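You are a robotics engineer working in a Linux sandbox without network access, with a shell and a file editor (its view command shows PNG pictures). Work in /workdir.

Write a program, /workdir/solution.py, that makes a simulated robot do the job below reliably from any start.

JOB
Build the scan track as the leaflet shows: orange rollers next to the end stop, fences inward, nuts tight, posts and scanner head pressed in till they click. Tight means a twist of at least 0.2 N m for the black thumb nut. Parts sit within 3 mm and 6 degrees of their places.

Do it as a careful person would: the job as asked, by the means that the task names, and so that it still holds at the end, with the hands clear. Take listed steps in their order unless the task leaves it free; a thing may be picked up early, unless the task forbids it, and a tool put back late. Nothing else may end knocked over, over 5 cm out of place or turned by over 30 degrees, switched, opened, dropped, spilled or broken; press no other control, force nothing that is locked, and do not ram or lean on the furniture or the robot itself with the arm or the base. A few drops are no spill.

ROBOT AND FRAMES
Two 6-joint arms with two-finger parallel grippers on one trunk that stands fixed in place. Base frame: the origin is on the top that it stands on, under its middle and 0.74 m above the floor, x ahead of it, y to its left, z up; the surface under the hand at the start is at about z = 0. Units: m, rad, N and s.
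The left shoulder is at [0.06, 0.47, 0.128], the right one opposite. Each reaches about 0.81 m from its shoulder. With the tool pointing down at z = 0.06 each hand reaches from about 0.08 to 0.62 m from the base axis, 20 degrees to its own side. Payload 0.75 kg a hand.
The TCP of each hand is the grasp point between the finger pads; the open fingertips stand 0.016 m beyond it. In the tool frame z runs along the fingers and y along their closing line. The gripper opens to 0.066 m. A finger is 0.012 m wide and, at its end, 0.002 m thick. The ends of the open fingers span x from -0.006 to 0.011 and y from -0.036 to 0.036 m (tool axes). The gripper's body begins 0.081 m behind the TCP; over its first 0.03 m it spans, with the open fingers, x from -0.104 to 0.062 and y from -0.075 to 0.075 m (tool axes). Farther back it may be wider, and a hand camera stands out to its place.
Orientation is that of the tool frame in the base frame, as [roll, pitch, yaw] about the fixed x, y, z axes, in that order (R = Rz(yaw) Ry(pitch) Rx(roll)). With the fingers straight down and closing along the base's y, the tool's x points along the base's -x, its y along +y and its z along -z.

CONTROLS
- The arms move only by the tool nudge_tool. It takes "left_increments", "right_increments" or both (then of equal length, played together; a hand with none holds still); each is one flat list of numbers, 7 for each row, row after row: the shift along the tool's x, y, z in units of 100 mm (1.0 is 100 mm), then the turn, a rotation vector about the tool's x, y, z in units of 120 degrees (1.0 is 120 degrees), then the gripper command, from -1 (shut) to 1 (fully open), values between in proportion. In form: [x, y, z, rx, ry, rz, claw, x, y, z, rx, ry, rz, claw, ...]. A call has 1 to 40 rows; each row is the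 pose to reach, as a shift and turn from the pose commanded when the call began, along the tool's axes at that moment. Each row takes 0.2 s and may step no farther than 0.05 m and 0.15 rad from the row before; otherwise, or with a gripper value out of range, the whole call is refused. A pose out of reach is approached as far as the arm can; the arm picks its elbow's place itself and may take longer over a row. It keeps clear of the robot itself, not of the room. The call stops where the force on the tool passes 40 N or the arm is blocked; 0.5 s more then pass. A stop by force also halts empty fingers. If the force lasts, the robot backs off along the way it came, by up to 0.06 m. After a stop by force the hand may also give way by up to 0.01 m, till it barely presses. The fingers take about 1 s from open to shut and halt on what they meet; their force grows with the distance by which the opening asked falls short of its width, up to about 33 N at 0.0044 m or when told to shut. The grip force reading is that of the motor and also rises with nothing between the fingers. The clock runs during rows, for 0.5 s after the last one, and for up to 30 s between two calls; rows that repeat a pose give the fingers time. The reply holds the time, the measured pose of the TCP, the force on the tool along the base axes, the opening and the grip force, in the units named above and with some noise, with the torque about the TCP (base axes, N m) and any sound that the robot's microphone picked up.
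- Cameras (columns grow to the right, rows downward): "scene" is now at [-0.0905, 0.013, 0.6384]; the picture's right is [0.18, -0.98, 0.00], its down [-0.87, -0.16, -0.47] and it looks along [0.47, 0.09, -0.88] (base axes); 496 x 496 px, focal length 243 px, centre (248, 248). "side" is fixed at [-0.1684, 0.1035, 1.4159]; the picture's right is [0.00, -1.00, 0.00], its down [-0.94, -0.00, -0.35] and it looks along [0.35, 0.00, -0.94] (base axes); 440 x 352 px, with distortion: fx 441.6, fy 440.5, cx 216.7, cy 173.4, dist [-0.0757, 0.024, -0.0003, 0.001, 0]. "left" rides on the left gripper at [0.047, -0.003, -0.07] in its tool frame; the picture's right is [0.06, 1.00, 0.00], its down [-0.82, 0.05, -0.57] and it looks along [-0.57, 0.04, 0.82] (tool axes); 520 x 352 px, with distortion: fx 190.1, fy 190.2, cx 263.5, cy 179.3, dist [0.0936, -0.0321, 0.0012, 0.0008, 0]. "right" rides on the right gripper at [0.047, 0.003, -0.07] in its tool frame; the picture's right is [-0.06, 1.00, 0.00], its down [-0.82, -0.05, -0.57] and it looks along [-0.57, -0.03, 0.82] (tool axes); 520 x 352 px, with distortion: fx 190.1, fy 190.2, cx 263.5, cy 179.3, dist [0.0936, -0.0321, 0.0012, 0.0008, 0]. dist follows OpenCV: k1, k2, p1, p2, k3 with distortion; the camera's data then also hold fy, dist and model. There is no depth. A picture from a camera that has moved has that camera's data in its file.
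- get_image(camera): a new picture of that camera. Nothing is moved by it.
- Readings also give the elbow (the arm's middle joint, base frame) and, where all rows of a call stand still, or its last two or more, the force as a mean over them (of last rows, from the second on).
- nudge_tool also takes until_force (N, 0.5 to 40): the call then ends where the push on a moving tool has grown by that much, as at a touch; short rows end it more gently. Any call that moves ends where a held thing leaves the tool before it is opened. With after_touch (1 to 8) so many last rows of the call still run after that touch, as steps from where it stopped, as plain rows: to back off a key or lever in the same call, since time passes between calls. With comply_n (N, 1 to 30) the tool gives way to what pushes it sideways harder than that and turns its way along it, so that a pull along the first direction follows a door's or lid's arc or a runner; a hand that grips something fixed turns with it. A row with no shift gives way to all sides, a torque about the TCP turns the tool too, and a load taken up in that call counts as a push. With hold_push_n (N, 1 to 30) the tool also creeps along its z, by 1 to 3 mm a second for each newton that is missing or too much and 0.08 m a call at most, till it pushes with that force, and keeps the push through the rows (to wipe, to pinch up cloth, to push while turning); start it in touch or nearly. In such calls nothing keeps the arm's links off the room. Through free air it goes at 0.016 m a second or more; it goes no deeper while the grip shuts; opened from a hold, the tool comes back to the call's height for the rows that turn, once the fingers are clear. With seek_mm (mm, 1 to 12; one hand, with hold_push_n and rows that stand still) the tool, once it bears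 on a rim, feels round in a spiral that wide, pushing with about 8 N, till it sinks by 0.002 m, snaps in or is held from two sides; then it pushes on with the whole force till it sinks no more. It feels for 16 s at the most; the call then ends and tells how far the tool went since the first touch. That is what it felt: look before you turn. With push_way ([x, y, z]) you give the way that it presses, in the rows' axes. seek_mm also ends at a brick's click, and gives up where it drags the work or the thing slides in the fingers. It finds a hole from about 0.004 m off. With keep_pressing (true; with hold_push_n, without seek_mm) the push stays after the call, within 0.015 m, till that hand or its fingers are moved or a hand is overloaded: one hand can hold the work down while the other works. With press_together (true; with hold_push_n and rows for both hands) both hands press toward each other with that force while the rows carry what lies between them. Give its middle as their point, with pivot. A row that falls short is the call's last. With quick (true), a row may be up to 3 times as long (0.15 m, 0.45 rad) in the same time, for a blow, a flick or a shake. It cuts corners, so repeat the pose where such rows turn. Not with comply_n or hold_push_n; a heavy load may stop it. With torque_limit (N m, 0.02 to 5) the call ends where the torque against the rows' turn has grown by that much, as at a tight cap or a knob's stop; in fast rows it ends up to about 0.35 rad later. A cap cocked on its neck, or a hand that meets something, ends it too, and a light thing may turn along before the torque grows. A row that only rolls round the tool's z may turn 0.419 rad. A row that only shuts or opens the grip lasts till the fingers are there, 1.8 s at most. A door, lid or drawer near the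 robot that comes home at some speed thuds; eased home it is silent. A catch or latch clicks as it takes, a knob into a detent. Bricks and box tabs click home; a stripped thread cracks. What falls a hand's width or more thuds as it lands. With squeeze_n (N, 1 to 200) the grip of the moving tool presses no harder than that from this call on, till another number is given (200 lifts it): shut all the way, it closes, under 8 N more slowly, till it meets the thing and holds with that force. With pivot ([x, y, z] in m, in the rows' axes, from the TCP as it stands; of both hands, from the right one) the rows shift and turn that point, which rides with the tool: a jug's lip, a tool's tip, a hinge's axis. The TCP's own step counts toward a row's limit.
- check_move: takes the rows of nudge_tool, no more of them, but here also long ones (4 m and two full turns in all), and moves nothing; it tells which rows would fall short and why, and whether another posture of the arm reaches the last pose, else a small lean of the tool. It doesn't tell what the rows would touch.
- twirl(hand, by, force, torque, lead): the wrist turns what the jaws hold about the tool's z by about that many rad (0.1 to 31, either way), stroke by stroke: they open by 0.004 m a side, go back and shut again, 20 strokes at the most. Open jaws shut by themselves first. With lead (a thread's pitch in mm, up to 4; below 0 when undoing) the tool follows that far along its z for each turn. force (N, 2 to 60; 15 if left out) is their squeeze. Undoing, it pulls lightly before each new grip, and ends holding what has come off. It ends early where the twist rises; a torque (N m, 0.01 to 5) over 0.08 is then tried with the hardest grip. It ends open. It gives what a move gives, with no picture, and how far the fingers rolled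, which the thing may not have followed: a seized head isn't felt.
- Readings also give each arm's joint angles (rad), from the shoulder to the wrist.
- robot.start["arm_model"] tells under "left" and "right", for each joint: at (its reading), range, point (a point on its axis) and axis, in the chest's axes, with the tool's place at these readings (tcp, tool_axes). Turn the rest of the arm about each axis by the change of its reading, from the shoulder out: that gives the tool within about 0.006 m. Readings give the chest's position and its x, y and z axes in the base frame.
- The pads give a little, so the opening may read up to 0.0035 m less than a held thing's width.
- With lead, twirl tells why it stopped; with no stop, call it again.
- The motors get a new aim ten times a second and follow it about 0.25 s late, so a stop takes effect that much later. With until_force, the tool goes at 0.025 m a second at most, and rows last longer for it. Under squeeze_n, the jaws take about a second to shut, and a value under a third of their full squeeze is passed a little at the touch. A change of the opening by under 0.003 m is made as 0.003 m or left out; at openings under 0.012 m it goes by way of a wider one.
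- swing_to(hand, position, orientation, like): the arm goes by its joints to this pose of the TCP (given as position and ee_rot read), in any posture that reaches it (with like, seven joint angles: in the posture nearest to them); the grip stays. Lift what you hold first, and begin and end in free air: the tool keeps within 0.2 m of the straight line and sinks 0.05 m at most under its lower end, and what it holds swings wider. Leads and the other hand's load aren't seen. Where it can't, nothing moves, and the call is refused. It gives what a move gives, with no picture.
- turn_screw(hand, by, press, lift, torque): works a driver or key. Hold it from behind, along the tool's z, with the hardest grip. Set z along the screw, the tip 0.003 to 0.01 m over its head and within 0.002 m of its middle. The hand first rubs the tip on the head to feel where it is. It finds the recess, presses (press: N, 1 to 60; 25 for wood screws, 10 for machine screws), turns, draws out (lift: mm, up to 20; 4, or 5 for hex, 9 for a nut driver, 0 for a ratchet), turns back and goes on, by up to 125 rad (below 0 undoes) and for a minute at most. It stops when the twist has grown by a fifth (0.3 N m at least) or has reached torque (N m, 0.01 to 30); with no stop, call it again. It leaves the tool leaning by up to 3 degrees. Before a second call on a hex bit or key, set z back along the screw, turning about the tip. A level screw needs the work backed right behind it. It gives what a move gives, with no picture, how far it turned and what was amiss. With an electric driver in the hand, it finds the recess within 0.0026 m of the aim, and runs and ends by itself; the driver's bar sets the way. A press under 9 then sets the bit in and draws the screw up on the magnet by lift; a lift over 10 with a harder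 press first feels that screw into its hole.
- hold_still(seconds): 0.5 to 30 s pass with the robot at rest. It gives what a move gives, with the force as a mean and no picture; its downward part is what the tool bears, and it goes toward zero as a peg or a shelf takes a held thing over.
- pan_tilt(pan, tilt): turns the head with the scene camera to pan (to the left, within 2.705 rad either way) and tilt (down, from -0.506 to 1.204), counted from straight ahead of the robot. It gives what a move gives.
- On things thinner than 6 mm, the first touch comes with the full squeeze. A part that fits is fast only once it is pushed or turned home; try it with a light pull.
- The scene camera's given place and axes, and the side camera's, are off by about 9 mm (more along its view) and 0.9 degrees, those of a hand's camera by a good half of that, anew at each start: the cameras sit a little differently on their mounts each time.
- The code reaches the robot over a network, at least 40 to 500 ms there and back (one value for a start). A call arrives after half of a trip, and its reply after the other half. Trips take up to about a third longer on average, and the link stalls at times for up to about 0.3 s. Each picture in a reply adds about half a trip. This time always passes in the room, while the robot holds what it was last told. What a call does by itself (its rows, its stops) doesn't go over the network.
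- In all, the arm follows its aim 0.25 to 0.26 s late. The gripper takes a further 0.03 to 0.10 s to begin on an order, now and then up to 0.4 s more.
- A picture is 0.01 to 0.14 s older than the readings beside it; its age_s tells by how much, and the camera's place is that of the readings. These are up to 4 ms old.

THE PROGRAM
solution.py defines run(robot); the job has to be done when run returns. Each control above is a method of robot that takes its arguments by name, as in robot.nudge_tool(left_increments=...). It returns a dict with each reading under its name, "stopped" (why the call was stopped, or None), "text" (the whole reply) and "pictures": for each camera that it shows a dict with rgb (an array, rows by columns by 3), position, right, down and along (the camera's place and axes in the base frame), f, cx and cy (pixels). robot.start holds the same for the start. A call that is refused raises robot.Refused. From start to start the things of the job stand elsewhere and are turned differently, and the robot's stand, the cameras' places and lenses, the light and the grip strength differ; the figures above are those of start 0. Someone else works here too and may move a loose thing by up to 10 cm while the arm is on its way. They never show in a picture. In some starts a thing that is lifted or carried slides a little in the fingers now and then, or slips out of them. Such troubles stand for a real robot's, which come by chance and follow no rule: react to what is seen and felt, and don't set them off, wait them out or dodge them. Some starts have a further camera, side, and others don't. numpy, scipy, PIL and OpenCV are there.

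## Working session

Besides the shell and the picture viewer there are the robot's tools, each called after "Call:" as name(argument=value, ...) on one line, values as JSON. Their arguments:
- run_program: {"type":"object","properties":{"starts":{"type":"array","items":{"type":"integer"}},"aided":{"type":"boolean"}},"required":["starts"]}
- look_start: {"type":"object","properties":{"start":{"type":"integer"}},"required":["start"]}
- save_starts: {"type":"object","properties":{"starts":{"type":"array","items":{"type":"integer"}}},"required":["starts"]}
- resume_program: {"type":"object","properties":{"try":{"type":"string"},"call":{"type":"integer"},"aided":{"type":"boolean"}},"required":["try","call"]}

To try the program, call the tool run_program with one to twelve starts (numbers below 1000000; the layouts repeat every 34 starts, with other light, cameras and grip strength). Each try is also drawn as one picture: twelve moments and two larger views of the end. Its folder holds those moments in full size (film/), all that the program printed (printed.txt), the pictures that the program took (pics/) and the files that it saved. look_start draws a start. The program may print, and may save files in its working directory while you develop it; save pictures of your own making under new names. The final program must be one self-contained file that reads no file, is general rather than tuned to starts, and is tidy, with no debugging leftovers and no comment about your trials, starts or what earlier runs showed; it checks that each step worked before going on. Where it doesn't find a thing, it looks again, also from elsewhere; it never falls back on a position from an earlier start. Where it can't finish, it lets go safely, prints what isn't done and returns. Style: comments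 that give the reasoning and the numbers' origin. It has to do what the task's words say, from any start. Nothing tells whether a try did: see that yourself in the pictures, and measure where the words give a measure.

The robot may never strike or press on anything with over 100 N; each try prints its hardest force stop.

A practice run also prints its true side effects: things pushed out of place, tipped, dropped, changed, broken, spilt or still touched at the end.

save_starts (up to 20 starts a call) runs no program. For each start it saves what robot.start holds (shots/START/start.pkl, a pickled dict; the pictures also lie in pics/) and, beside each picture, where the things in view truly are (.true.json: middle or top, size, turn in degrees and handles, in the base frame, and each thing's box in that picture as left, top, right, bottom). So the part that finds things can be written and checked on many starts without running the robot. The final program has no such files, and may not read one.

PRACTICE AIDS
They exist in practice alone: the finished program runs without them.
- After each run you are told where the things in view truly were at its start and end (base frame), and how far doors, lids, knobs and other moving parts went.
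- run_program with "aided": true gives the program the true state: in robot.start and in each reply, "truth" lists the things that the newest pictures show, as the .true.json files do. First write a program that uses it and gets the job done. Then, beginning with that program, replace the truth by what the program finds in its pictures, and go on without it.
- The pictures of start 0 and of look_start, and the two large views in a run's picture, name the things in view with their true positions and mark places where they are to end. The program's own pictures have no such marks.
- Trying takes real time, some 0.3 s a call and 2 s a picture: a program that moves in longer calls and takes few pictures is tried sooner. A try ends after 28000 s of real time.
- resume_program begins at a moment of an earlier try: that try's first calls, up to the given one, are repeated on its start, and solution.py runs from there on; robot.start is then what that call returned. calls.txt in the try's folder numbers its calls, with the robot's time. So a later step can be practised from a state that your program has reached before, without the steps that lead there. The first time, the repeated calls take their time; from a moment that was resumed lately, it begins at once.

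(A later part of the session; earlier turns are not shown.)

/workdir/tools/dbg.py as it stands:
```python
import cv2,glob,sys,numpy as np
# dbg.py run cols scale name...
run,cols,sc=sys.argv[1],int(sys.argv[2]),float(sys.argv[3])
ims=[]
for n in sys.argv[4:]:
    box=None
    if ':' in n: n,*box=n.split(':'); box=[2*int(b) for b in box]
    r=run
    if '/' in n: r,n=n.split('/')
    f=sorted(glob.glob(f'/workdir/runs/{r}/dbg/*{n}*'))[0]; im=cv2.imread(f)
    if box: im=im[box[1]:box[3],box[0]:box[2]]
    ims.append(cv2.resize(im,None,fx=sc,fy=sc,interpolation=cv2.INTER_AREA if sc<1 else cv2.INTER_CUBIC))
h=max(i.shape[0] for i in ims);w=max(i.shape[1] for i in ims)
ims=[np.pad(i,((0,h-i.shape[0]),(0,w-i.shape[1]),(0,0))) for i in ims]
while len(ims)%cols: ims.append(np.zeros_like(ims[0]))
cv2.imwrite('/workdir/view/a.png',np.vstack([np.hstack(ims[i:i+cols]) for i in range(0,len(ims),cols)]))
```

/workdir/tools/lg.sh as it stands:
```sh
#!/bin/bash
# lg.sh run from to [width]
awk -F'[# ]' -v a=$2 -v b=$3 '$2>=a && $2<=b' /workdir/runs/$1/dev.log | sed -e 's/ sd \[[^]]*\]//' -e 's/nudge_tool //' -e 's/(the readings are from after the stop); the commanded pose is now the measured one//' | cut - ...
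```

```bash
cd /workdir && tools/lg.sh 024_start109 899 1006 150; ls runs/024_start109/ runs/024_start109/dbg | tail -30
```

```text
#899   fit frame (333.0 7.5 4.4|yaw -92.5 tilt 0.1) moved [0.3 0.5 -0.2|-0.0 -0.0 -0.1] score 0.46 [0.49 0.46 0.54] col 0.10
#899   fit beam (334.5 22.6 146.6|yaw -2.3 tilt 0.0) moved [0.6 0.0 0.2|0.0 -0.1 0.2] score 0.67 [0.72 0.67 0.68] col 0.74
#899   misfit 0.7 0.4
#899 RESULT beam [0.6 0.0 0.2|0.0 -0.1 0.2]
#899 CHECKPOINT scanner head real 2150 s
#899 PLAN scanner head right cost 13.6 final True (533.0 -336.7 25.1|yaw 18.1 tilt 133.1) (329.9 21.7 187.1|yaw -167.5 tilt 135.1)
#901   fit scanner head (554.8 -337.2 20.3|yaw -0.6 tilt 90.0) moved [0.7 0.8 0.5|3.2 0.0 0.0] score 0.39 [0.39 0.44 0.3 ] col 0.35
#901   fit scanner head (554.9 -337.4 20.1|yaw 145.8 tilt 90.0) moved [0.9 1.0 0.4|3.8 -0.0 -0.0] score 0.40 [0.4  0.46 0.31] col 0.35
#904   fit scanner head (554.8 -337.3 20.4|yaw -176.8 tilt 90.0) moved [-0.1 0.1 0.0|0.6 -0.0 0.0] score 0.42 [0.42 0.44 0.33] col 0.17
#904   fit scanner head (554.7 -337.3 20.4|yaw -171.3 tilt 89.9) moved [-0.2 0.2 0.1|0.7 -0.1 0.0] score 0.42 [0.42 0.45 0.34] col 0.17
#907   pick 24 [-0.01 -1.29 -0.76] [0.5 0.  1.5]
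#908   pick 10 [ 0.75  0.65 -0.91] [-2.7 -0.8  1.6]
#909   pick 0 [-0.16  0.   -0.41] [-2.9 -1.3  2.3]
#910   closed 40.7 24.5 [1.5 0.3 0.9|0.2 0.4 0.1] [-2.06 -0.81  2.17]
#911   lifted 40.7 [ 0.  -0.6 -3.9]
#914   fit frame (333.0 8.6 4.7|yaw -92.4 tilt 0.1) moved [-1.0 -0.0 0.3|0.0 0.0 0.1] score 0.54 [0.54 0.58 0.58] col 0.13
#914   fit beam (334.8 23.6 146.9|yaw -2.2 tilt 0.1) moved [0.9 0.1 0.2|0.1 -0.2 0.2] score 0.54 [0.65 0.54 0.68] col 0.02
#914   fit scanner head (335.0 19.7 202.8|yaw 12.1 tilt 2.7) moved [0.3 0.1 1.0|-0.6 2.6 -0.1] score 0.21 [0.27 0.21 0.34] col -0.05
#914   fit scanner head (335.1 19.8 202.8|yaw 12.3 tilt 2.8) moved [0.4 0.2 1.0|-0.7 2.6 0.1] score 0.24 [0.26 0.24 0.33] col -0.05
#914   fit scanner head (335.0 19.8 202.8|yaw 12.3 tilt 2.8) moved [0.3 0.2 13.0|-0.7 2.6 0.1] score 0.23 [0.26 0.23 0.33] col -0.05
#914   fit scanner head (338.6 22.6 167.2|yaw 12.8 tilt 7.7) moved [4.4 2.1 -10.7|-0.2 -7.8 0.4] score 0.17 [0.25 0.17 0.16] col 0.27
#914   fit scanner head (332.9 20.8 203.4|yaw 13.0 tilt 4.0) moved [-12.2 1.5 2.9|1.8 33.6 0.2] score 0.22 [0.25 0.22 0.34] col -0.06
#914   fit scanner head (335.1 19.8 202.8|yaw 12.3 tilt 2.8) moved [-5.3 0.2 0.5|-0.7 17.6 0.1] score 0.23 [0.26 0.23 0.33] col -0.05
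#914   fit scanner head (306.7 15.4 199.5|yaw 12.7 tilt 25.5) moved [-21.1 1.9 -7.8|2.3 10.3 0.2] score 0.17 [0.33 0.17 0.34] col 0.10
#914   fit scanner head (306.9 14.0 198.7|yaw 12.3 tilt 30.0) moved [-12.5 0.5 -11.9|-0.2 -0.1 0.1] score 0.14 [0.31 0.14 0.32] col 0.19
#915   down 25.0 [-1.75 -0.5  22.63] [0.  0.4 1.1]
#918   down 20.0 [ 0.46 -0.44 20.72] [-1.3 -4.7 -2.1]
#919   down 16.0 [ 1.42  0.42 17.89] [0.7 0.7 1.7]
#920   down 12.0 [ 0.61  0.09 13.58] [-0.1  0.5  0.5]
#921   down 8.0 [0.45 0.3  9.32] [0.3 0.5 0.5]
#922   down 4.0 [0.4  0.8  5.06] [0.  0.6 0.4]
#923   down 0.0 [0.86 1.47 2.03] [-0.5 -0.8  3.4]
#924   down -4.0 [1.16 2.59 2.08] [-0.9 -0.8  5.7]
#925   down -8.0 [1.18 3.61 1.99] [-0.9  0.5  9.6]
#926   fit frame (332.8 8.7 4.7|yaw -92.5 tilt 0.1) moved [-0.1 -0.2 0.1|0.0 0.0 -0.0] score 0.46 [0.46 0.63 0.64] col 0.16
#926   fit beam (336.0 24.2 146.8|yaw -2.4 tilt 0.8) moved [1.4 0.5 -0.2|-0.9 0.0 -0.1] score 0.30 [0.3  0.56 0.44] col 0.20
#926   fit scanner head (336.5 26.8 168.0|yaw 13.0 tilt 1.3) moved [0.2 -0.5 1.0|-0.8 2.5 -0.2] score 0.39 [0.39 0.4  0.37] col 0.09
#926   fit scanner head (336.5 26.8 168.0|yaw 13.2 tilt 1.4) moved [0.3 -0.6 1.0|-1.0 2.5 -0.0] score 0.40 [0.4  0.41 0.38] col 0.10
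#926   fit scanner head (330.1 25.4 167.9|yaw 13.2 tilt 3.2) moved [-6.1 -0.3 13.0|-0.8 4.4 0.0] score 0.24 [0.24 0.36 0.31] col 0.25
#926   fit scanner head (335.6 30.1 126.8|yaw 13.9 tilt 11.0) moved [-0.2 2.7 -16.2|2.6 11.7 0.4] score 0.37 [0.37 0.43 0.35] col 0.30
#926   fit scanner head (336.5 26.8 168.0|yaw 12.9 tilt 1.4) moved [-11.0 -0.6 1.6|-1.1 32.5 -0.0] score 0.39 [0.39 0.4  0.37] col 0.09
#926   fit scanner head (336.5 26.8 168.0|yaw 13.0 tilt 1.4) moved [-5.4 -0.6 0.5|-1.1 17.5 -0.0] score 0.40 [0.4  0.41 0.38] col 0.10
#926   fit scanner head (328.1 24.9 163.4|yaw 13.4 tilt 22.7) moved [-1.6 -0.5 -3.7|0.4 8.9 -0.1] score 0.39 [0.39 0.42 0.39] col 0.24
#926   fit scanner head (327.5 24.9 163.3|yaw 13.3 tilt 23.6) moved [4.5 -0.4 -2.5|0.5 -5.2 -0.1] score 0.40 [0.4  0.42 0.41] col 0.23
#926   misfit 2.4 2.7
#931   fit frame (333.3 9.1 4.8|yaw -92.5 tilt 0.1) moved [-0.3 0.4 0.1|0.0 0.0 0.0] score 0.42 [0.42 0.62 0.63] col 0.15
#931   fit beam (341.5 23.3 147.3|yaw -2.2 tilt 0.8) moved [5.1 -1.0 0.3|0.0 -0.0 0.1] score 0.31 [0.31 0.45 0.41] col 0.14
#931   fit scanner head (337.7 27.1 168.9|yaw -2.2 tilt 0.5) moved [-3.9 3.5 -1.3|0.3 -0.1 0.0] score 0.48 [0.48 0.54 0.37] col 0.00
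#931   fit scanner head (337.6 27.3 169.2|yaw -2.2 tilt 0.6) moved [-4.1 3.6 -1.0|0.9 -0.5 0.0] score 0.49 [0.49 0.57 0.4 ] col -0.01
#931   misfit 5.2 3.2
#931 PLAN scanner head left cost 0.6 final True (336.9 28.1 192.8|yaw 132.8 tilt 169.5) (340.7 24.6 189.7|yaw 132.8 tilt 169.4)
#934   fit frame (333.0 8.5 5.1|yaw -92.5 tilt 0.1) moved [0.6 -0.3 0.2|0.0 -0.0 -0.0] score 0.43 [0.43 0.66 0.55] col 0.03
#934   fit beam (341.0 23.3 146.9|yaw -2.3 tilt 0.6) moved [-0.2 0.5 -0.6|0.2 0.0 0.0] score 0.28 [0.28 0.53 0.55] col 0.45
#934   fit scanner head (338.3 26.9 168.2|yaw -2.2 tilt 0.4) moved [1.1 -0.1 -0.4|0.0 -0.0 0.0] score 0.61 [0.63 0.61 0.55] col 0.33
#936   fit frame (332.9 8.1 5.1|yaw -92.5 tilt 0.1) moved [0.3 -0.0 0.0|-0.0 -0.0 0.0] score 0.42 [0.42 0.58 0.54] col 0.01
#936   fit beam (341.7 23.3 146.7|yaw -2.3 tilt 0.6) moved [0.7 0.4 -0.2|0.1 -0.1 -0.0] score 0.31 [0.31 0.55 0.58] col 0.38
#936   fit scanner head (338.3 27.1 168.3|yaw -2.2 tilt 0.6) moved [-0.7 0.1 0.3|-0.1 -0.1 0.0] score 0.52 [0.52 0.52 0.42] col 0.26
#937   pick 24 [1.1  0.62 0.06] [ 0.  -0.6  2.4]
#938   pick 10 [ 0.91 -0.42 -0.28] [0.4 0.4 1.3]
#939   pick 0 [-0.54  0.45 -0.44] [0.  0.3 1.1]
#940   closed 40.3 24.8 [0.9 0.3 1.6|-0.1 0.1 0.0] [0.18 0.2  3.02]
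#941   lifted 40.3 [-3.7  4.8 -3. ]
#943   fit frame (333.3 8.4 5.0|yaw -92.5 tilt 0.1) moved [-0.3 0.4 -0.1|-0.0 -0.0 -0.0] score 0.41 [0.41 0.52 0.53] col 0.03
#943   fit beam (335.5 23.1 145.5|yaw -2.1 tilt 0.4) moved [-6.6 -0.8 -1.1|0.2 -0.0 0.2] score 0.55 [0.59 0.55 0.57] col 0.12
#943   fit scanner head (339.0 23.8 204.4|yaw -47.2 tilt 0.8) moved [0.9 0.4 2.1|-0.3 -0.2 -0.0] score 0.40 [0.51 0.4  0.25] col 0.20
#943   fit scanner head (337.3 25.8 211.8|yaw -47.2 tilt 3.6) moved [-1.6 0.5 9.5|0.6 -3.0 0.0] score 0.28 [0.4  0.28 0.28] col 0.22
#943   fit scanner head (341.6 20.7 193.1|yaw -47.2 tilt 3.4) moved [4.9 0.2 2.7|-0.7 3.9 0.0] score 0.15 [0.38 0.15 0.26] col 0.11
#943   fit scanner head (337.9 23.7 175.5|yaw -47.2 tilt 2.5) moved [0.2 -0.5 -2.8|-1.6 2.5 0.0] score 0.27 [0.39 0.27 0.23] col 0.09
#943   fit scanner head (357.2 6.8 200.6|yaw -47.0 tilt 36.8) moved [9.2 2.2 -11.9|-0.7 -6.2 0.1] score 0.17 [0.34 0.17 0.33] col 0.42
#943   fit scanner head (337.7 25.2 212.1|yaw -47.2 tilt 13.2) moved [-4.5 0.5 10.3|-0.1 2.4 0.0] score 0.41 [0.44 0.41 0.33] col 0.19
#943   fit scanner head (334.4 29.0 215.8|yaw -47.1 tilt 11.0) moved [-3.0 0.6 12.7|-0.1 -3.4 0.0] score 0.25 [0.27 0.25 0.31] col 0.17
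#943   fit scanner head (339.0 23.5 196.4|yaw -46.9 tilt 16.4) moved [15.7 0.2 -0.8|-1.7 -13.1 0.1] score 0.27 [0.33 0.27 0.22] col 0.10
#944   down 25.0 [-1.14 -1.12 25.65] [ 3.5 -5.8  0.8]
#947   down 20.0 [-0.56  2.33 20.15] [-0.3 -1.1 -2.3]
#948   down 16.0 [ 1.18  0.64 16.21] [0.5 0.  0.1]
#949   down 12.0 [ 1.38  0.53 11.2 ] [ 0.6 -0.8  0.6]
#950   down 8.0 [0.65 0.23 5.3 ] [ 1.  -1.6  1.2]
#951   down 4.0 [ 1.11 -0.62  4.64] [ 3.3 -5.5  1.6]
#952   down 0.0 [ 1.   -0.59  4.7 ] [ 3.8 -3.9  2.8]
#953   down -4.0 [ 1.13 -0.72  4.71] [ 0.5  0.5 11. ]
#954   fit frame (333.4 8.4 4.8|yaw -92.5 tilt 0.1) moved [0.0 0.0 -0.2|-0.0 0.0 0.1] score 0.45 [0.45 0.6  0.62] col 0.08
#954   fit beam (336.0 23.4 146.7|yaw -2.3 tilt 0.6) moved [0.4 0.3 1.4|-0.2 0.2 -0.2] score 0.57 [0.57 0.65 0.63] col 0.07
#954   fit scanner head (336.6 22.1 168.6|yaw -47.0 tilt 1.3) moved [-0.0 -0.0 0.1|-0.1 0.1 -0.0] score 0.43 [0.54 0.43 0.3 ] col 0.20
#954   fit scanner head (336.6 22.1 168.6|yaw -46.9 tilt 1.3) moved [-0.0 -0.0 0.1|-0.2 0.1 0.0] score 0.43 [0.54 0.43 0.31] col 0.20
#954   fit scanner head (330.6 26.8 180.8|yaw -47.3 tilt 11.0) moved [-7.0 -1.3 24.4|-3.1 11.9 0.1] score 0.28 [0.32 0.28 0.31] col 0.14
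#954   fit scanner head (331.6 29.9 141.1|yaw -46.6 tilt 14.0) moved [-9.2 1.7 -3.2|1.6 15.3 0.2] score 0.27 [0.32 0.27 0.21] col 0.38
#954   fit scanner head (354.4 4.8 164.7|yaw -46.7 tilt 36.6) moved [8.0 1.3 -14.2|-1.5 -5.3 0.1] score 0.14 [0.31 0.14 0.27] col 0.43
#954   fit scanner head (335.9 22.8 173.7|yaw -46.9 tilt 12.3) moved [-5.2 0.0 5.5|0.2 4.1 0.0] score 0.44 [0.44 0.5  0.22] col 0.19
#954   fit scanner head (330.5 26.9 180.9|yaw -46.9 tilt 11.6) moved [-4.8 -1.2 11.4|-3.7 -2.8 -0.0] score 0.29 [0.32 0.29 0.32] col 0.14
#954   fit scanner head (336.0 23.4 163.5|yaw -46.6 tilt 16.8) moved [11.8 0.5 -1.3|-1.9 -12.0 0.0] score 0.27 [0.37 0.27 0.23] col 0.15
#954   misfit 1.6 3.5
#959   fit frame (333.1 8.3 4.9|yaw -92.5 tilt 0.1) moved [0.1 -0.3 0.1|0.0 -0.0 -0.0] score 0.44 [0.44 0.66 0.57] col 0.02
#959   fit beam (335.4 23.5 146.4|yaw -2.3 tilt 0.4) moved [-0.2 0.2 -0.4|0.1 -0.0 0.0] score 0.55 [0.55 0.56 0.64] col 0.39
#959   fit scanner head (336.7 22.3 168.1|yaw -2.3 tilt 0.6) moved [1.4 -1.2 -1.3|-0.1 -0.1 0.0] score 0.61 [0.63 0.61 0.55] col 0.29
#959   misfit 1.8 3.3
#959 RESULT scanner head [1.4 -1.3 3.2|-0.1 -0.1 0.0]
#959 PLAN scanner head left cost 1.2 final False (339.0 20.1 219.7|yaw 132.7 tilt 164.5) None
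#961   fit frame (333.2 8.1 4.8|yaw -92.5 tilt 0.1) moved [0.2 0.1 -0.0|-0.0 -0.0 -0.0] score 0.39 [0.39 0.57 0.53] col 0.07
#961   fit beam (334.3 23.3 146.6|yaw -2.3 tilt 0.4) moved [-1.3 -0.0 0.3|0.1 -0.1 0.1] score 0.49 [0.49 0.56 0.59] col 0.42
#961   fit scanner head (336.9 22.0 167.5|yaw -2.2 tilt 0.5) moved [1.3 -0.0 -0.8|-0.0 -0.0 -0.0] score 0.62 [0.65 0.62 0.56] col 0.25
#963   fit frame (333.2 8.1 4.8|yaw -92.5 tilt 0.1) moved [0.0 -0.0 -0.0|-0.0 -0.0 -0.0] score 0.42 [0.42 0.59 0.54] col 0.06
#963   fit beam (334.3 23.4 146.1|yaw -2.3 tilt 0.3) moved [0.0 0.1 -0.5|0.1 -0.1 -0.0] score 0.30 [0.3  0.57 0.62] col 0.37
#963   fit scanner head (336.8 22.3 167.9|yaw -2.3 tilt 0.5) moved [2.7 -1.2 0.9|-0.2 -0.1 -0.0] score 0.61 [0.61 0.61 0.54] col 0.28
#964   pick 24 [ 0.3  -0.02 -0.8 ] [ 1.  -0.3  1.2]
#965   pick 10 [ 0.86 -0.59  0.26] [-0.2 -0.4  1.9]
#966   pick 0 [ 0.65  0.07 -0.52] [-1.1  0.7  0.5]
#967   press [ 0.9  -0.02 -2.11] [ 2.9 -5.8  1.7] 25.9
#968   press [ 0.41  0.86 -4.5 ] [ 3.04 -5.06  2.72] 25.9
#969   press [ 0.23  1.36 -4.6 ] [ 2.53 -3.69  5.92] 25.9
#970   press [-0.46  1.97 -4.41] [0.67 0.31 6.17] 25.9
#971   press [-0.45  2.37 -4.43] [-0.23  2.09  7.93] 25.9
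#972   press [ 0.43  0.98 -4.75] [ 0.48  1.88 12.47] 25.9
#973   press [ 0.43  0.98 -4.76] [ 1.09  1.61 15.8 ] 25.9
#974   press [ 0.53  0.98 -4.76] [ 0.98  1.46 20.75] 25.9
#975   press [ 0.44  1.09 -4.79] [ 0.42  3.5  22.34] 25.9
#976   press [ 0.54  0.69 -4.78] [ 0.8   2.06 32.37] 26.3
#977   press [ 0.54  0.69 -4.78] [ 1.26  1.06 36.54] 26.3
#981 TROUBLE the scanner head did not click
#981 PLAN scanner head left cost 1.2 final False (334.8 20.3 219.5|yaw 102.7 tilt 164.7) None
#983   fit frame (333.1 8.0 4.9|yaw -92.6 tilt 0.1) moved [0.0 -0.1 0.1|0.0 -0.0 -0.0] score 0.34 [0.34 0.54 0.49] col 0.09
#983   fit beam (334.5 23.2 146.6|yaw -2.2 tilt 0.3) moved [0.3 -0.3 0.4|0.5 -0.1 0.1] score 0.57 [0.57 0.59 0.62] col 0.32
#983   fit scanner head (336.4 22.1 167.7|yaw -2.2 tilt 0.2) moved [2.1 -0.9 -0.8|-0.3 0.1 -0.0] score 0.62 [0.66 0.62 0.58] col 0.37
#985   fit frame (332.7 7.1 5.1|yaw -92.5 tilt 0.1) moved [1.0 -0.3 0.1|-0.0 0.0 0.0] score 0.36 [0.36 0.53 0.5 ] col 0.09
#985   fit beam (334.4 23.2 146.5|yaw -2.2 tilt 0.7) moved [0.3 1.1 -0.3|0.5 0.1 -0.1] score 0.53 [0.58 0.53 0.59] col 0.30
#985   fit scanner head (336.2 22.3 167.7|yaw -2.2 tilt 0.2) moved [1.9 -0.6 0.2|-0.5 0.0 -0.0] score 0.59 [0.64 0.59 0.57] col 0.37
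#987   pick 24 [-0.56  0.81 -1.32] [0.1 3.1 0.4]
#988   pick 10 [ 0.24 -0.39  0.69] [ 0.5 -0.6  1. ]
#989   pick 0 [ 0.43  0.54 -1.82] [ 0.9 -1.1  1.7]
#990   press [-0.3  -0.11 -1.9 ] [ 3.4 -4.6  1.4] 25.9
#991   press [-0.79  0.88 -2.81] [ 1.75 -2.72  2.74] 25.9
#992   press [-1.    0.87 -2.81] [-0.14 -1.08  3.4 ] 25.9
#993   press [-1.4   1.57 -2.82] [-1.34  1.47  5.25] 26.3
#994   press [-0.81  0.77 -2.93] [-2.07  1.65  8.98] 26.3
#995   press [-1.14 -0.03 -2.95] [-2.55  2.03 13.17] 26.3
#996   press [-1.14 -0.03 -2.95] [-2.47  1.46 16.89] 26.3
#997   press [-1.14 -0.03 -2.95] [-2.47  1.05 22.95] 26.3
#998   press [-1.24  0.07 -2.96] [-4.28  2.53 22.96] 26.3
#999   press [-1.25 -0.03 -2.96] [-3.91  0.74 29.04] 26.3
#1000   press [-1.25 -0.03 -2.97] [-4.42  1.45 31.76] 26.3
#1001   press [-1.35  0.17 -2.98] [-5.28  1.8  32.52] 26.3
#1002 STOPPED stopped in row 3 (left hand): the force on the tool passed its limit at 41 N 
#1006 TROUBLE the scanner head did not click
#1006 PLAN scanner head left cost 2.0 final False (336.1 21.8 219.5|yaw 162.6 tilt 160.0) None
1009_frame_0.jpg
1009_head_0.jpg
1011_beam_0.jpg
1011_frame_0.jpg
1011_head_0.jpg
1033_beam_0.jpg
1033_frame_0.jpg
1033_head_0.jpg
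1035_beam_0.jpg
1035_frame_0.jpg
1035_head_0.jpg
1054_beam_0.jpg
1054_frame_0.jpg
1054_head_0.jpg
1056_beam_0.jpg
1056_frame_0.jpg
1056_head_0.jpg
1077_beam_0.jpg
1077_frame_0.jpg
1077_head_0.jpg
1077_head_1.jpg
1079_beam_0.jpg
1079_frame_0.jpg
1079_head_0.jpg
1102_beam_0.jpg
1102_frame_0.jpg
1102_head_0.jpg
1104_beam_0.jpg
1104_frame_0.jpg
1104_head_0.jpg
```

```bash
cd /workdir && cat tools/raw.py | head -40; grep -n "snap\|click\|thud" runs/024_start109/dev.log | tail; grep -n "heard" runs/024_start109/calls.txt | tail; python3 tools/dbg.py 024_start109 3 1 0926_head 0931_head 0936_head 0943_head 0959_head 0963_head
```

```text
# raw.py cols scale run/n:x0:y0:x1:y1 ... -> view/a.png (brightened raw crops with pixel ticks)
import sys,pickle,cv2,numpy as np
cols,sc=int(sys.argv[1]),int(sys.argv[2]); req=[]
for a in sys.argv[3:]:
    n,*box=a.split(':')
    if '/' in n: run,n=n.split('/')
    req.append((run,int(n),[int(b) for b in box] or [0,0,9999,9999]))
D={}
for run in {r[0] for r in req}:
    want={r[1] for r in req if r[0]==run}; f=open(f'/workdir/runs/{run}/log.pkl','rb')
    for n in range(max(want)+1):
        name,kw,r=pickle.load(f)
        if n in want: D[run,n]=cv2.imdecode(r['pictures'][kw['camera']]['rgb'],1)[...,::-1]
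ims=[]
for run,n,(x0,y0,x1,y1) in req:
    im=D[run,n][y0:y1,x0:x1].astype(float); im=np.clip(255*(im/np.percentile(im,99.5))**.7,0,255).astype(np.uint8)
    im=cv2.resize(im,None,fx=sc,fy=sc,interpolation=cv2.INTER_CUBIC); cv2.putText(im,str(n),(3,16),0,.6,(0,255,255),2); ims.append(im)
h=max(i.shape[0] for i in ims);w=max(i.shape[1] for i in ims)
ims=[np.pad(i,((0,h-i.shape[0]),(0,w-i.shape[1]),(0,0))) for i in ims]
while len(ims)%cols: ims.append(np.zeros_like(ims[0]))
cv2.imwrite('/workdir/view/a.png',np.vstack([np.hstack(ims[i:i+cols]) for i in range(0,len(ims),cols)]))
626:#821 TEXT nudge_tool heard: snap
678:#867 TEXT nudge_tool heard: snap
820:#981 TROUBLE the scanner head did not click
844:#1006 TROUBLE the scanner head did not click
867:#1030 TROUBLE the scanner head did not click
888:#1052 TROUBLE the scanner head did not click
910:#1074 TROUBLE the scanner head did not click
935:#1099 TROUBLE the scanner head did not click
958:#1123 TROUBLE the scanner head did not click
```

View /workdir/view/a.png

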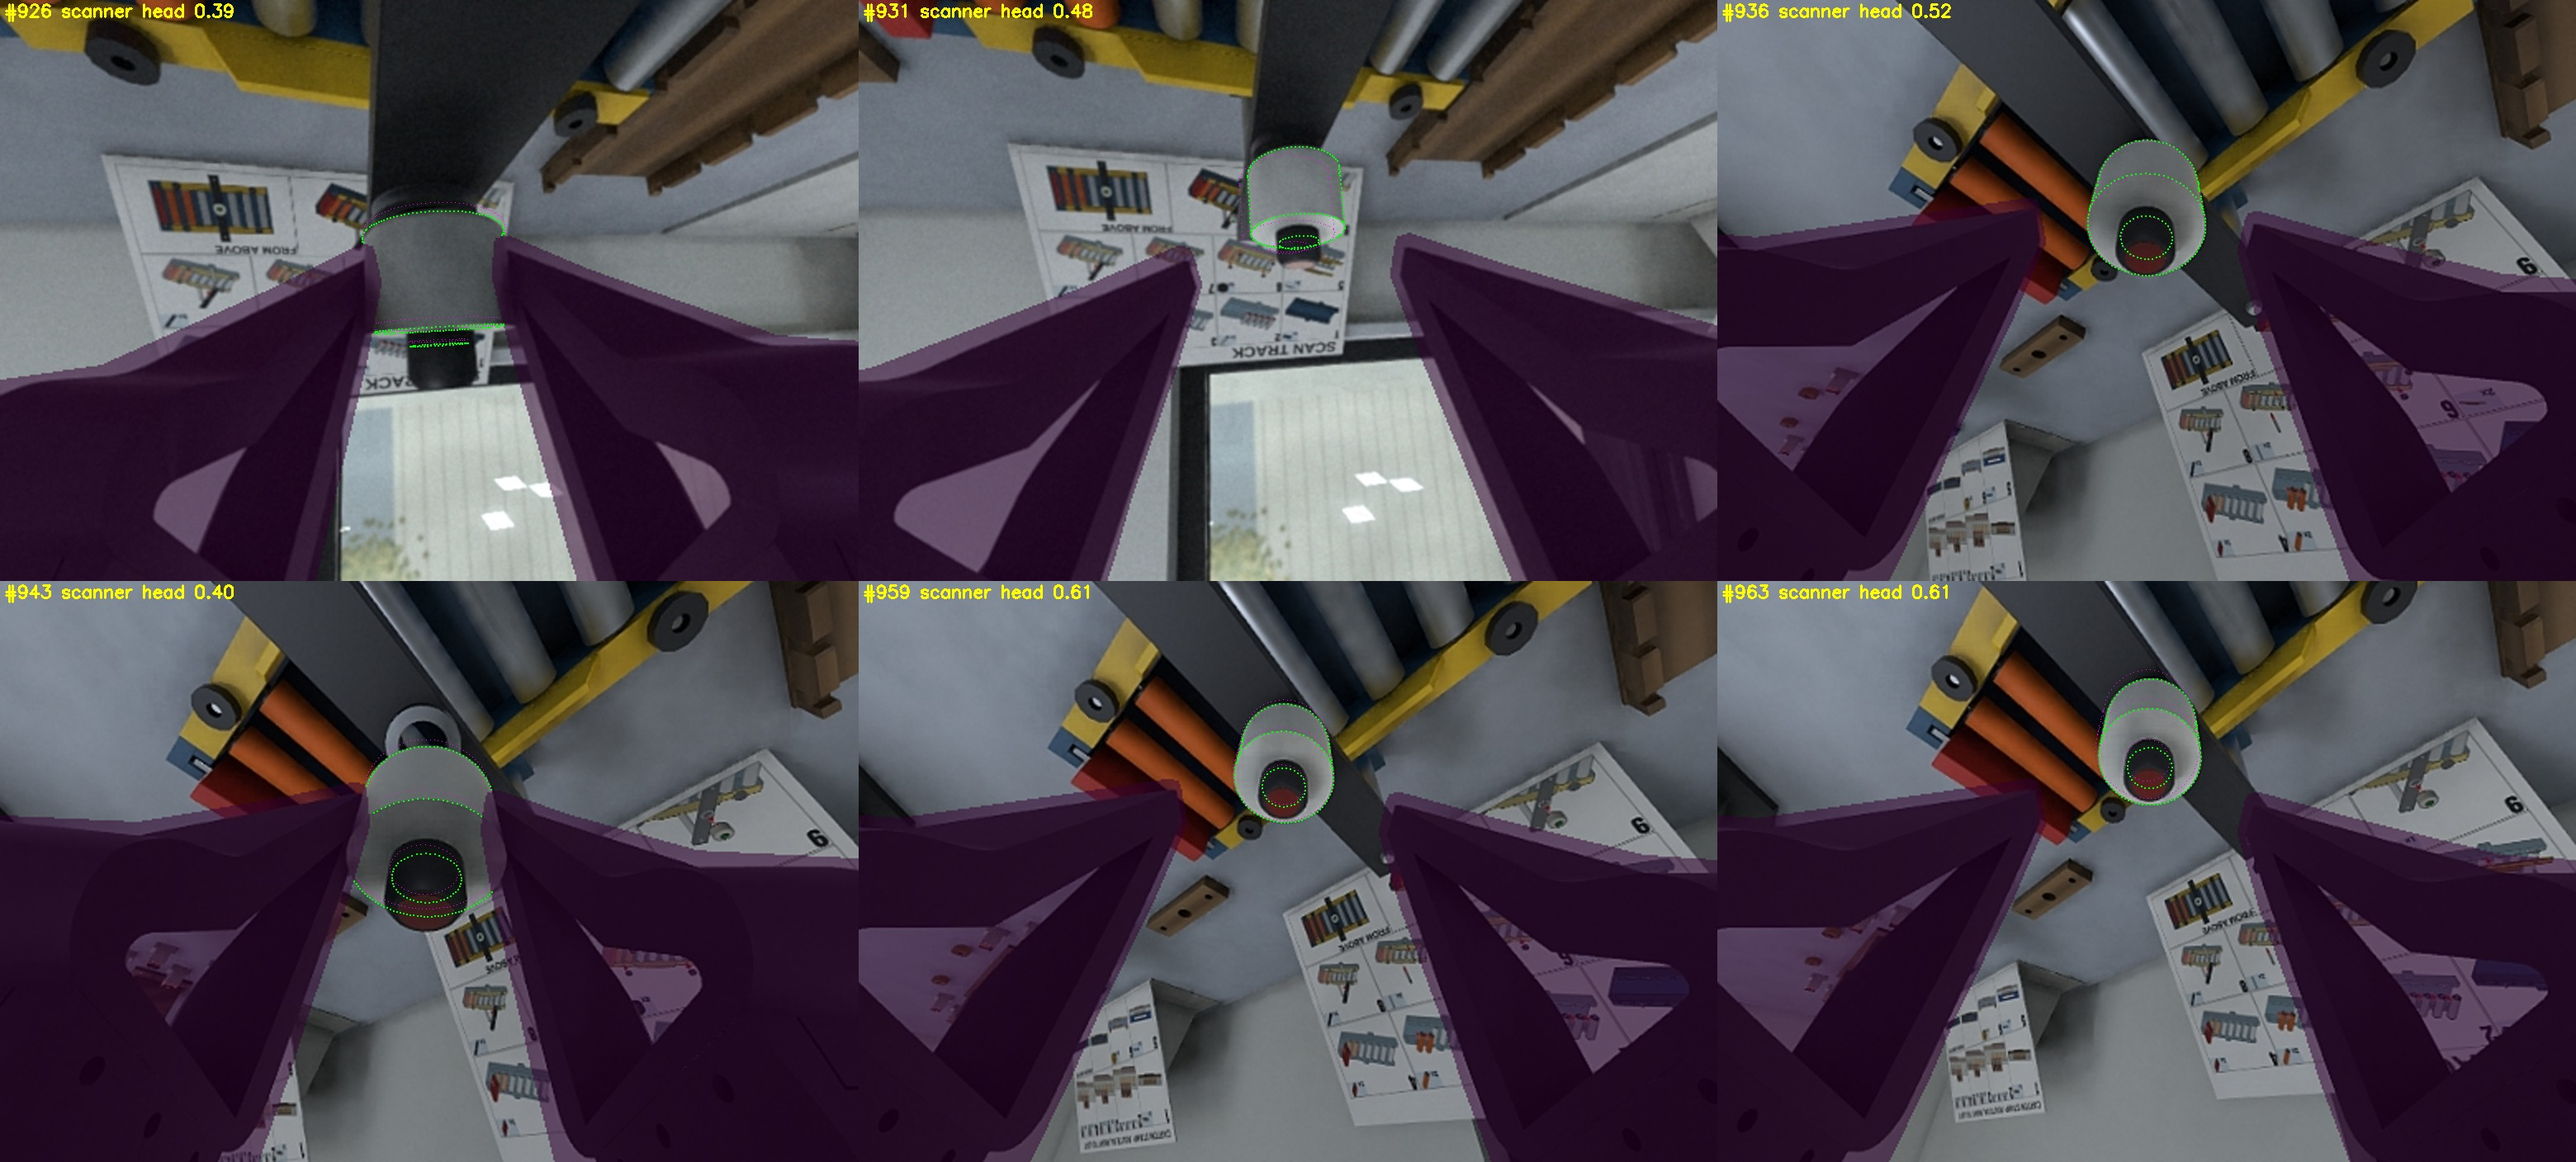

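```bash
cd /workdir && cat src/50_survey.py
```

```text
# -------------------------------------------------------------------- survey and calibration

HEAD_VIEWS = ((0.1, 1.0), (0.55, 1.0), (-0.4, 1.0), (0.1, 1.2))     # pan and tilt; the first shows the whole bench


def overviews(bench):
    """Pictures of the whole bench with the arms parked: from the head, turned several ways, and from the side."""
    for arm in bench.arms:
        bench.park(arm)
    for pan, tilt in HEAD_VIEWS:
        bench.robot.pan_tilt(pan=pan, tilt=tilt)
        yield bench.picture("scene")
    if "side" in bench.robot.start["pictures"]:
        yield bench.picture("side")


def stock(bench, holder, picture):
    """Add what a holder starts with: rollers, of which the two most orange are such, or the posts and the head."""
    if holder.kind is TRAY:
        poses = holder.pose @ shift(TRAY_PLACES, 0, TRAY_AXLES) @ turn(Z, np.pi / 2)
        ranks = np.argsort(np.argsort(-colour_score(picture, ORANGE, poses)))
        bench.parts += [Part(ORANGE if rank < 2 else STEEL, pose, holder) for rank, pose in zip(ranks, poses)]
    if holder.kind is STAND:
        bench.parts += [Part(POST if y else HEAD, holder.pose @ shift(0, y, STAND_TOP), holder) for y in STAND_PLACES]
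        bench.lose(bench.of_kind(HEAD)[0])      # it may lie beside the stand, which only a close look tells


def covered(parts, points):
    return np.any([part.kind.overlap(part.pose, shift(*points.T)) for part in parts] + [np.zeros(len(points))], axis=0)


def on_table(bench, picture, part, count):
    """Fits of things like a lost part on the bare table."""
    kind = part.kind if part.origin else {TRAY: FULL_TRAY, STAND: FULL_STAND}.get(part.kind, part.kind)
    flat = bench.of_kind(FRAME, TRAY, STAND, LEAFLET, BEAM, part.kind)

    def allowed(points):
        return within_reach(points) & ~covered(flat, points) & (bench.over_work(points) | (not part.origin))

    return detect(picture, kind, kind.rests, count, allowed, bench.others(), UNCALIBRATED if kind is FRAME else BY_COLOUR)


def survey(bench, frame=None):
    """Find everything anew, but for a frame that is given. What the overviews do not show stays on the list of lost things."""
    kinds = [FRAME] * (not frame) + [LEAFLET, TRAY, STAND] + [RAIL] * 2 + [STOP, BEAM] + [NUT] * 4
    bench.parts, bench.lost = [frame] if frame else [], [Part(kind, shift(350)) for kind in kinds]
    for picture in overviews(bench):
        for kind in dict.fromkeys(kinds):       # large things first, so that small ones are not looked for on them
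            lost = [part for part in bench.lost if part.kind is kind]
            for part, fit in zip(lost, on_table(bench, picture, lost[0], len(lost)) if lost else ()):
                bench.find(part, fit.pose)
                stock(bench, part, picture)
        if not any(part.kind in kinds for part in bench.lost):
            break
    bench.lost = [part for part in bench.lost if part.kind is not LEAFLET]      # it is only something to keep clear of
    if not bench.of_kind(FRAME):
        raise Trouble("the track frame was not found")


class Calibration:
    """Both arms' errors and the frame's place (x, y, yaw), fitted to the hand cameras' views of the frame."""

    def __init__(self, bench):
        self.bench, self.frame = bench, bench.of_kind(FRAME)[0]
        self.surveyed = self.frame.pose
        self.scale = np.r_[ARM_DOUBT, ARM_DOUBT, 18, 18, 2 * DEG]
        self.state, self.covariance = np.zeros(len(self.scale)), np.eye(len(self.scale))
        self.views = {arm: [] for arm in bench.arms}

    def unpack(self, state):
        values = state * self.scale
        errors = dict(zip(self.bench.arms, np.split(values[:-3], 2)))
        return errors, self.surveyed @ shift(*values[-3:-1]) @ turn(Z, values[-1])

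    def frame_in_camera(self, arm, joints, state):
        errors, frame = self.unpack(state)
        return invert(arm.camera(joints, errors[arm])) @ frame

    def slopes(self, arm, joints):
        """How the frame's pose in the camera depends on the state."""
        here = self.frame_in_camera(arm, joints, self.state)
        return np.stack([step_between(here, self.frame_in_camera(arm, joints, self.state + nudge)) / 0.01
                         for nudge in 0.01 * np.eye(len(self.state))], -1)

    def misses(self, state):
        misses = [state]
        for arm, views in self.views.items():
            if views:
                joints, seen, weights = map(np.array, zip(*views))
                steps = (weights @ step_between(seen, self.frame_in_camera(arm, joints, state))[..., None])[..., 0]
                # A view that fits none of the others loses its say.
                misses.append((steps / (1 + (steps ** 2).sum(1, keepdims=True) / 40) ** 0.25).ravel())
        return np.concatenate(misses)

    def view(self, arm, joints):
        self.bench.travel(arm, joints)
        picture = self.bench.picture(arm.hand)
        slopes = self.slopes(arm, arm.joints)
        floor = doubt(self.frame.pose, 0.35, 0.35, 0.1, 0.1)       # what the error model leaves unexplained
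        fit = measure(picture, FRAME, self.frame.pose, 1.5 * slopes @ self.covariance @ slopes.T + 9 * floor,
                      self.bench.others(self.frame))
        if fit.score < FRAME.least_fit:
            return
        noise = np.linalg.inv(fit.information + 1e-6 * np.eye(6)) + floor
        self.views[arm].append((arm.joints, invert(picture.pose) @ fit.pose, np.linalg.cholesky(np.linalg.inv(noise)).T))
        result = least_squares(self.misses, self.state, method="lm", xtol=1e-3)
        self.state, self.covariance = result.x, np.linalg.inv(result.jac.T @ result.jac)
        errors, frame = self.unpack(self.state)
        self.frame.update(frame)
        for each, error in errors.items():
            each.error = error

    def run(self, wanted=8):
        for arm in self.bench.arms:
            targets = apply(self.frame.pose, np.random.default_rng(1).uniform(-1, 1, (3000, 3)) * [110, 50, 0])
            joints = self.bench.viewpoints(arm, targets, 230, 400)
            for tried in range(len(joints)):
                if len(self.views[arm]) == wanted or tried > len(self.views[arm]) + 3:
                    break
                # Take the view that tells most, for the least travel.
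                slopes = self.slopes(arm, joints) / np.repeat([0.5, 0.15 * DEG], 3)[:, None]
                gain = np.linalg.slogdet(np.eye(6) + slopes @ self.covariance @ np.swapaxes(slopes, 1, 2))[1]
                best = np.argmax(gain - 0.3 * np.abs(joints - arm.joints).max(1))
                self.view(arm, joints[best])
                joints = np.delete(joints, best, 0)
            if len(self.views[arm]) < wanted - 2:
                raise Trouble(f"the {arm.hand} arm could not be calibrated")


def orient_frame(bench, frame):
    """Little more than the end stop's slot tells the frame's ends apart, so three close views vote on them."""
    level = shift(*frame.pose[:2, 3]) @ turn(Z, np.arctan2(*frame.pose[1::-1, 0])) @ FRAME.rests[0]
    poses, votes, picture = level @ HALF_TURNS, np.array([0.01, 0]), None
    for _ in range(3):
        picture = close_view(bench, level[:3, 3], picture)
        if picture:
            votes += [measure(picture, FRAME, pose, 2 * doubt(pose, *UNCALIBRATED)).support.mean() for pose in poses]
    frame.update(poses[votes.argmax()])


def calibrate(bench):
    """Calibrate the arms on the frame, and the head's camera on the frame as the arms found it; then survey again."""
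    survey(bench)
    frame = bench.of_kind(FRAME)[0]
    orient_frame(bench, frame)
    Calibration(bench).run()
    picture = next(overviews(bench))
    fit = measure(picture, FRAME, frame.pose, doubt(frame.pose, *UNCALIBRATED))
    if fit.score < FRAME.least_fit:
        raise Trouble("the frame is not where the hands saw it")
    bench.scene_error = bench.scene_error @ invert(picture.pose) @ frame.pose @ invert(fit.pose) @ picture.pose
    survey(bench, frame)


def close_view(bench, place, unlike=None):
    """A picture of a place from the nearer hand: a steep one, which hides least, or one from 30 degrees off another."""
    for arm in sorted(bench.arms, key=lambda arm: norm(arm.foot[:3, 3] - place)):
        joints = bench.viewpoints(arm, np.tile(place, (800, 1)), 230, 330)
        if len(joints):
            ways = arm.camera(joints)[:, :3, Z]
            costs = ways[:, Z] + bench.random.uniform(0, 0.2, len(ways))
            if unlike:
                costs += 4 * np.maximum(ways @ (place - unlike.pose[:3, 3]) / norm(place - unlike.pose[:3, 3]) - np.cos(30 * DEG), 0)
            arm.opening = OPEN
            bench.travel(arm, joints[costs.argmin()])
            return bench.picture(arm.hand)
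    return None


def sightings(bench, picture, part):
    """Where a picture suggests that a lost part is: fits, each with its carrier and its deviations."""
    kind, place = part.kind, part.origin
    if place:       # it may only have been hard to see, or have dropped back to where it was taken from
        fit = measure(picture, kind, place.pose, doubt(place.pose, *ASKEW), bench.others(), kind.slides)
        if fit.clear(kind):
            yield fit, place.carrier, ASKEW
    for fit in on_table(bench, picture, part, 2):
        yield fit, None, AT_REST
    if part.handled:        # it may have fallen on the frame, the tray or the stand, where its like must not pass for it
        picture = copy.copy(picture)
        picture.hidden = picture.hidden.copy()
        for other in bench.of_kind(kind):
            picture.hide(other.pose, kind.shape.boxes(), 1)
        below, rests = bench.of_kind(FRAME, TRAY, STAND, BEAM), [raised(kind.rests[0], level) for level in (20, 50)]
        for fit in detect(picture, kind, rests, 2, lambda points: covered(below, points) & (norm(points - part.pose[:3, 3]) < 250),
                          bench.others(), FALLEN):
            yield fit, None, FALLEN


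def search_for(bench, part):
    """Look all over the bench for a lost part, first where it was last known to be. A find has to show from two sides."""
    kind, hint, refuted = part.kind, part.pose[:3, 3] * [1, 1, 0], list(part.out_of_reach)
    everywhere = sorted(lattice((150, 450), (-450, -150, 150, 450), [0]), key=lambda place: norm(place - hint))
    pictures = itertools.chain((close_view(bench, hint) for _ in range(3)), overviews(bench),
                               (close_view(bench, place) for place in everywhere))
    for picture in filter(None, pictures):
        for first, carrier, deviations in sightings(bench, picture, part):
            if sum(apart(first.pose, pose) < 15 for pose in refuted) > 1:
                continue
            # What the first picture told holds, but for the error of its camera's place.
            before = np.linalg.inv(first.information + np.linalg.inv(doubt(first.pose, *deviations))) + doubt(first.pose, *AT_REST)
            second = close_view(bench, apply(first.pose, kind.patches[0][2]).mean(0), picture)
            fit = second and measure(second, kind, first.pose, before, bench.others(), kind.slides)
            if fit and fit.clear(kind) and not any(apart(fit.pose, other.pose) < 15 for other in bench.of_kind(kind)):
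                # A holder that was only pushed aside keeps its ends, and so the order of what it holds.
                turned = kind is STAND and fit.pose[:3, X] @ part.pose[:3, X] < 0
                bench.find(part, fit.pose @ HALF_TURNS[int(turned)], carrier, JUST_SEEN if deviations is AT_REST else ASKEW)
                return None if part.origin else stock(bench, part, second)
            refuted.append(first.pose)
    raise Trouble(f"the {kind.name} was not found")


def search(bench):
    while bench.lost:
        search_for(bench, bench.lost[0])
```

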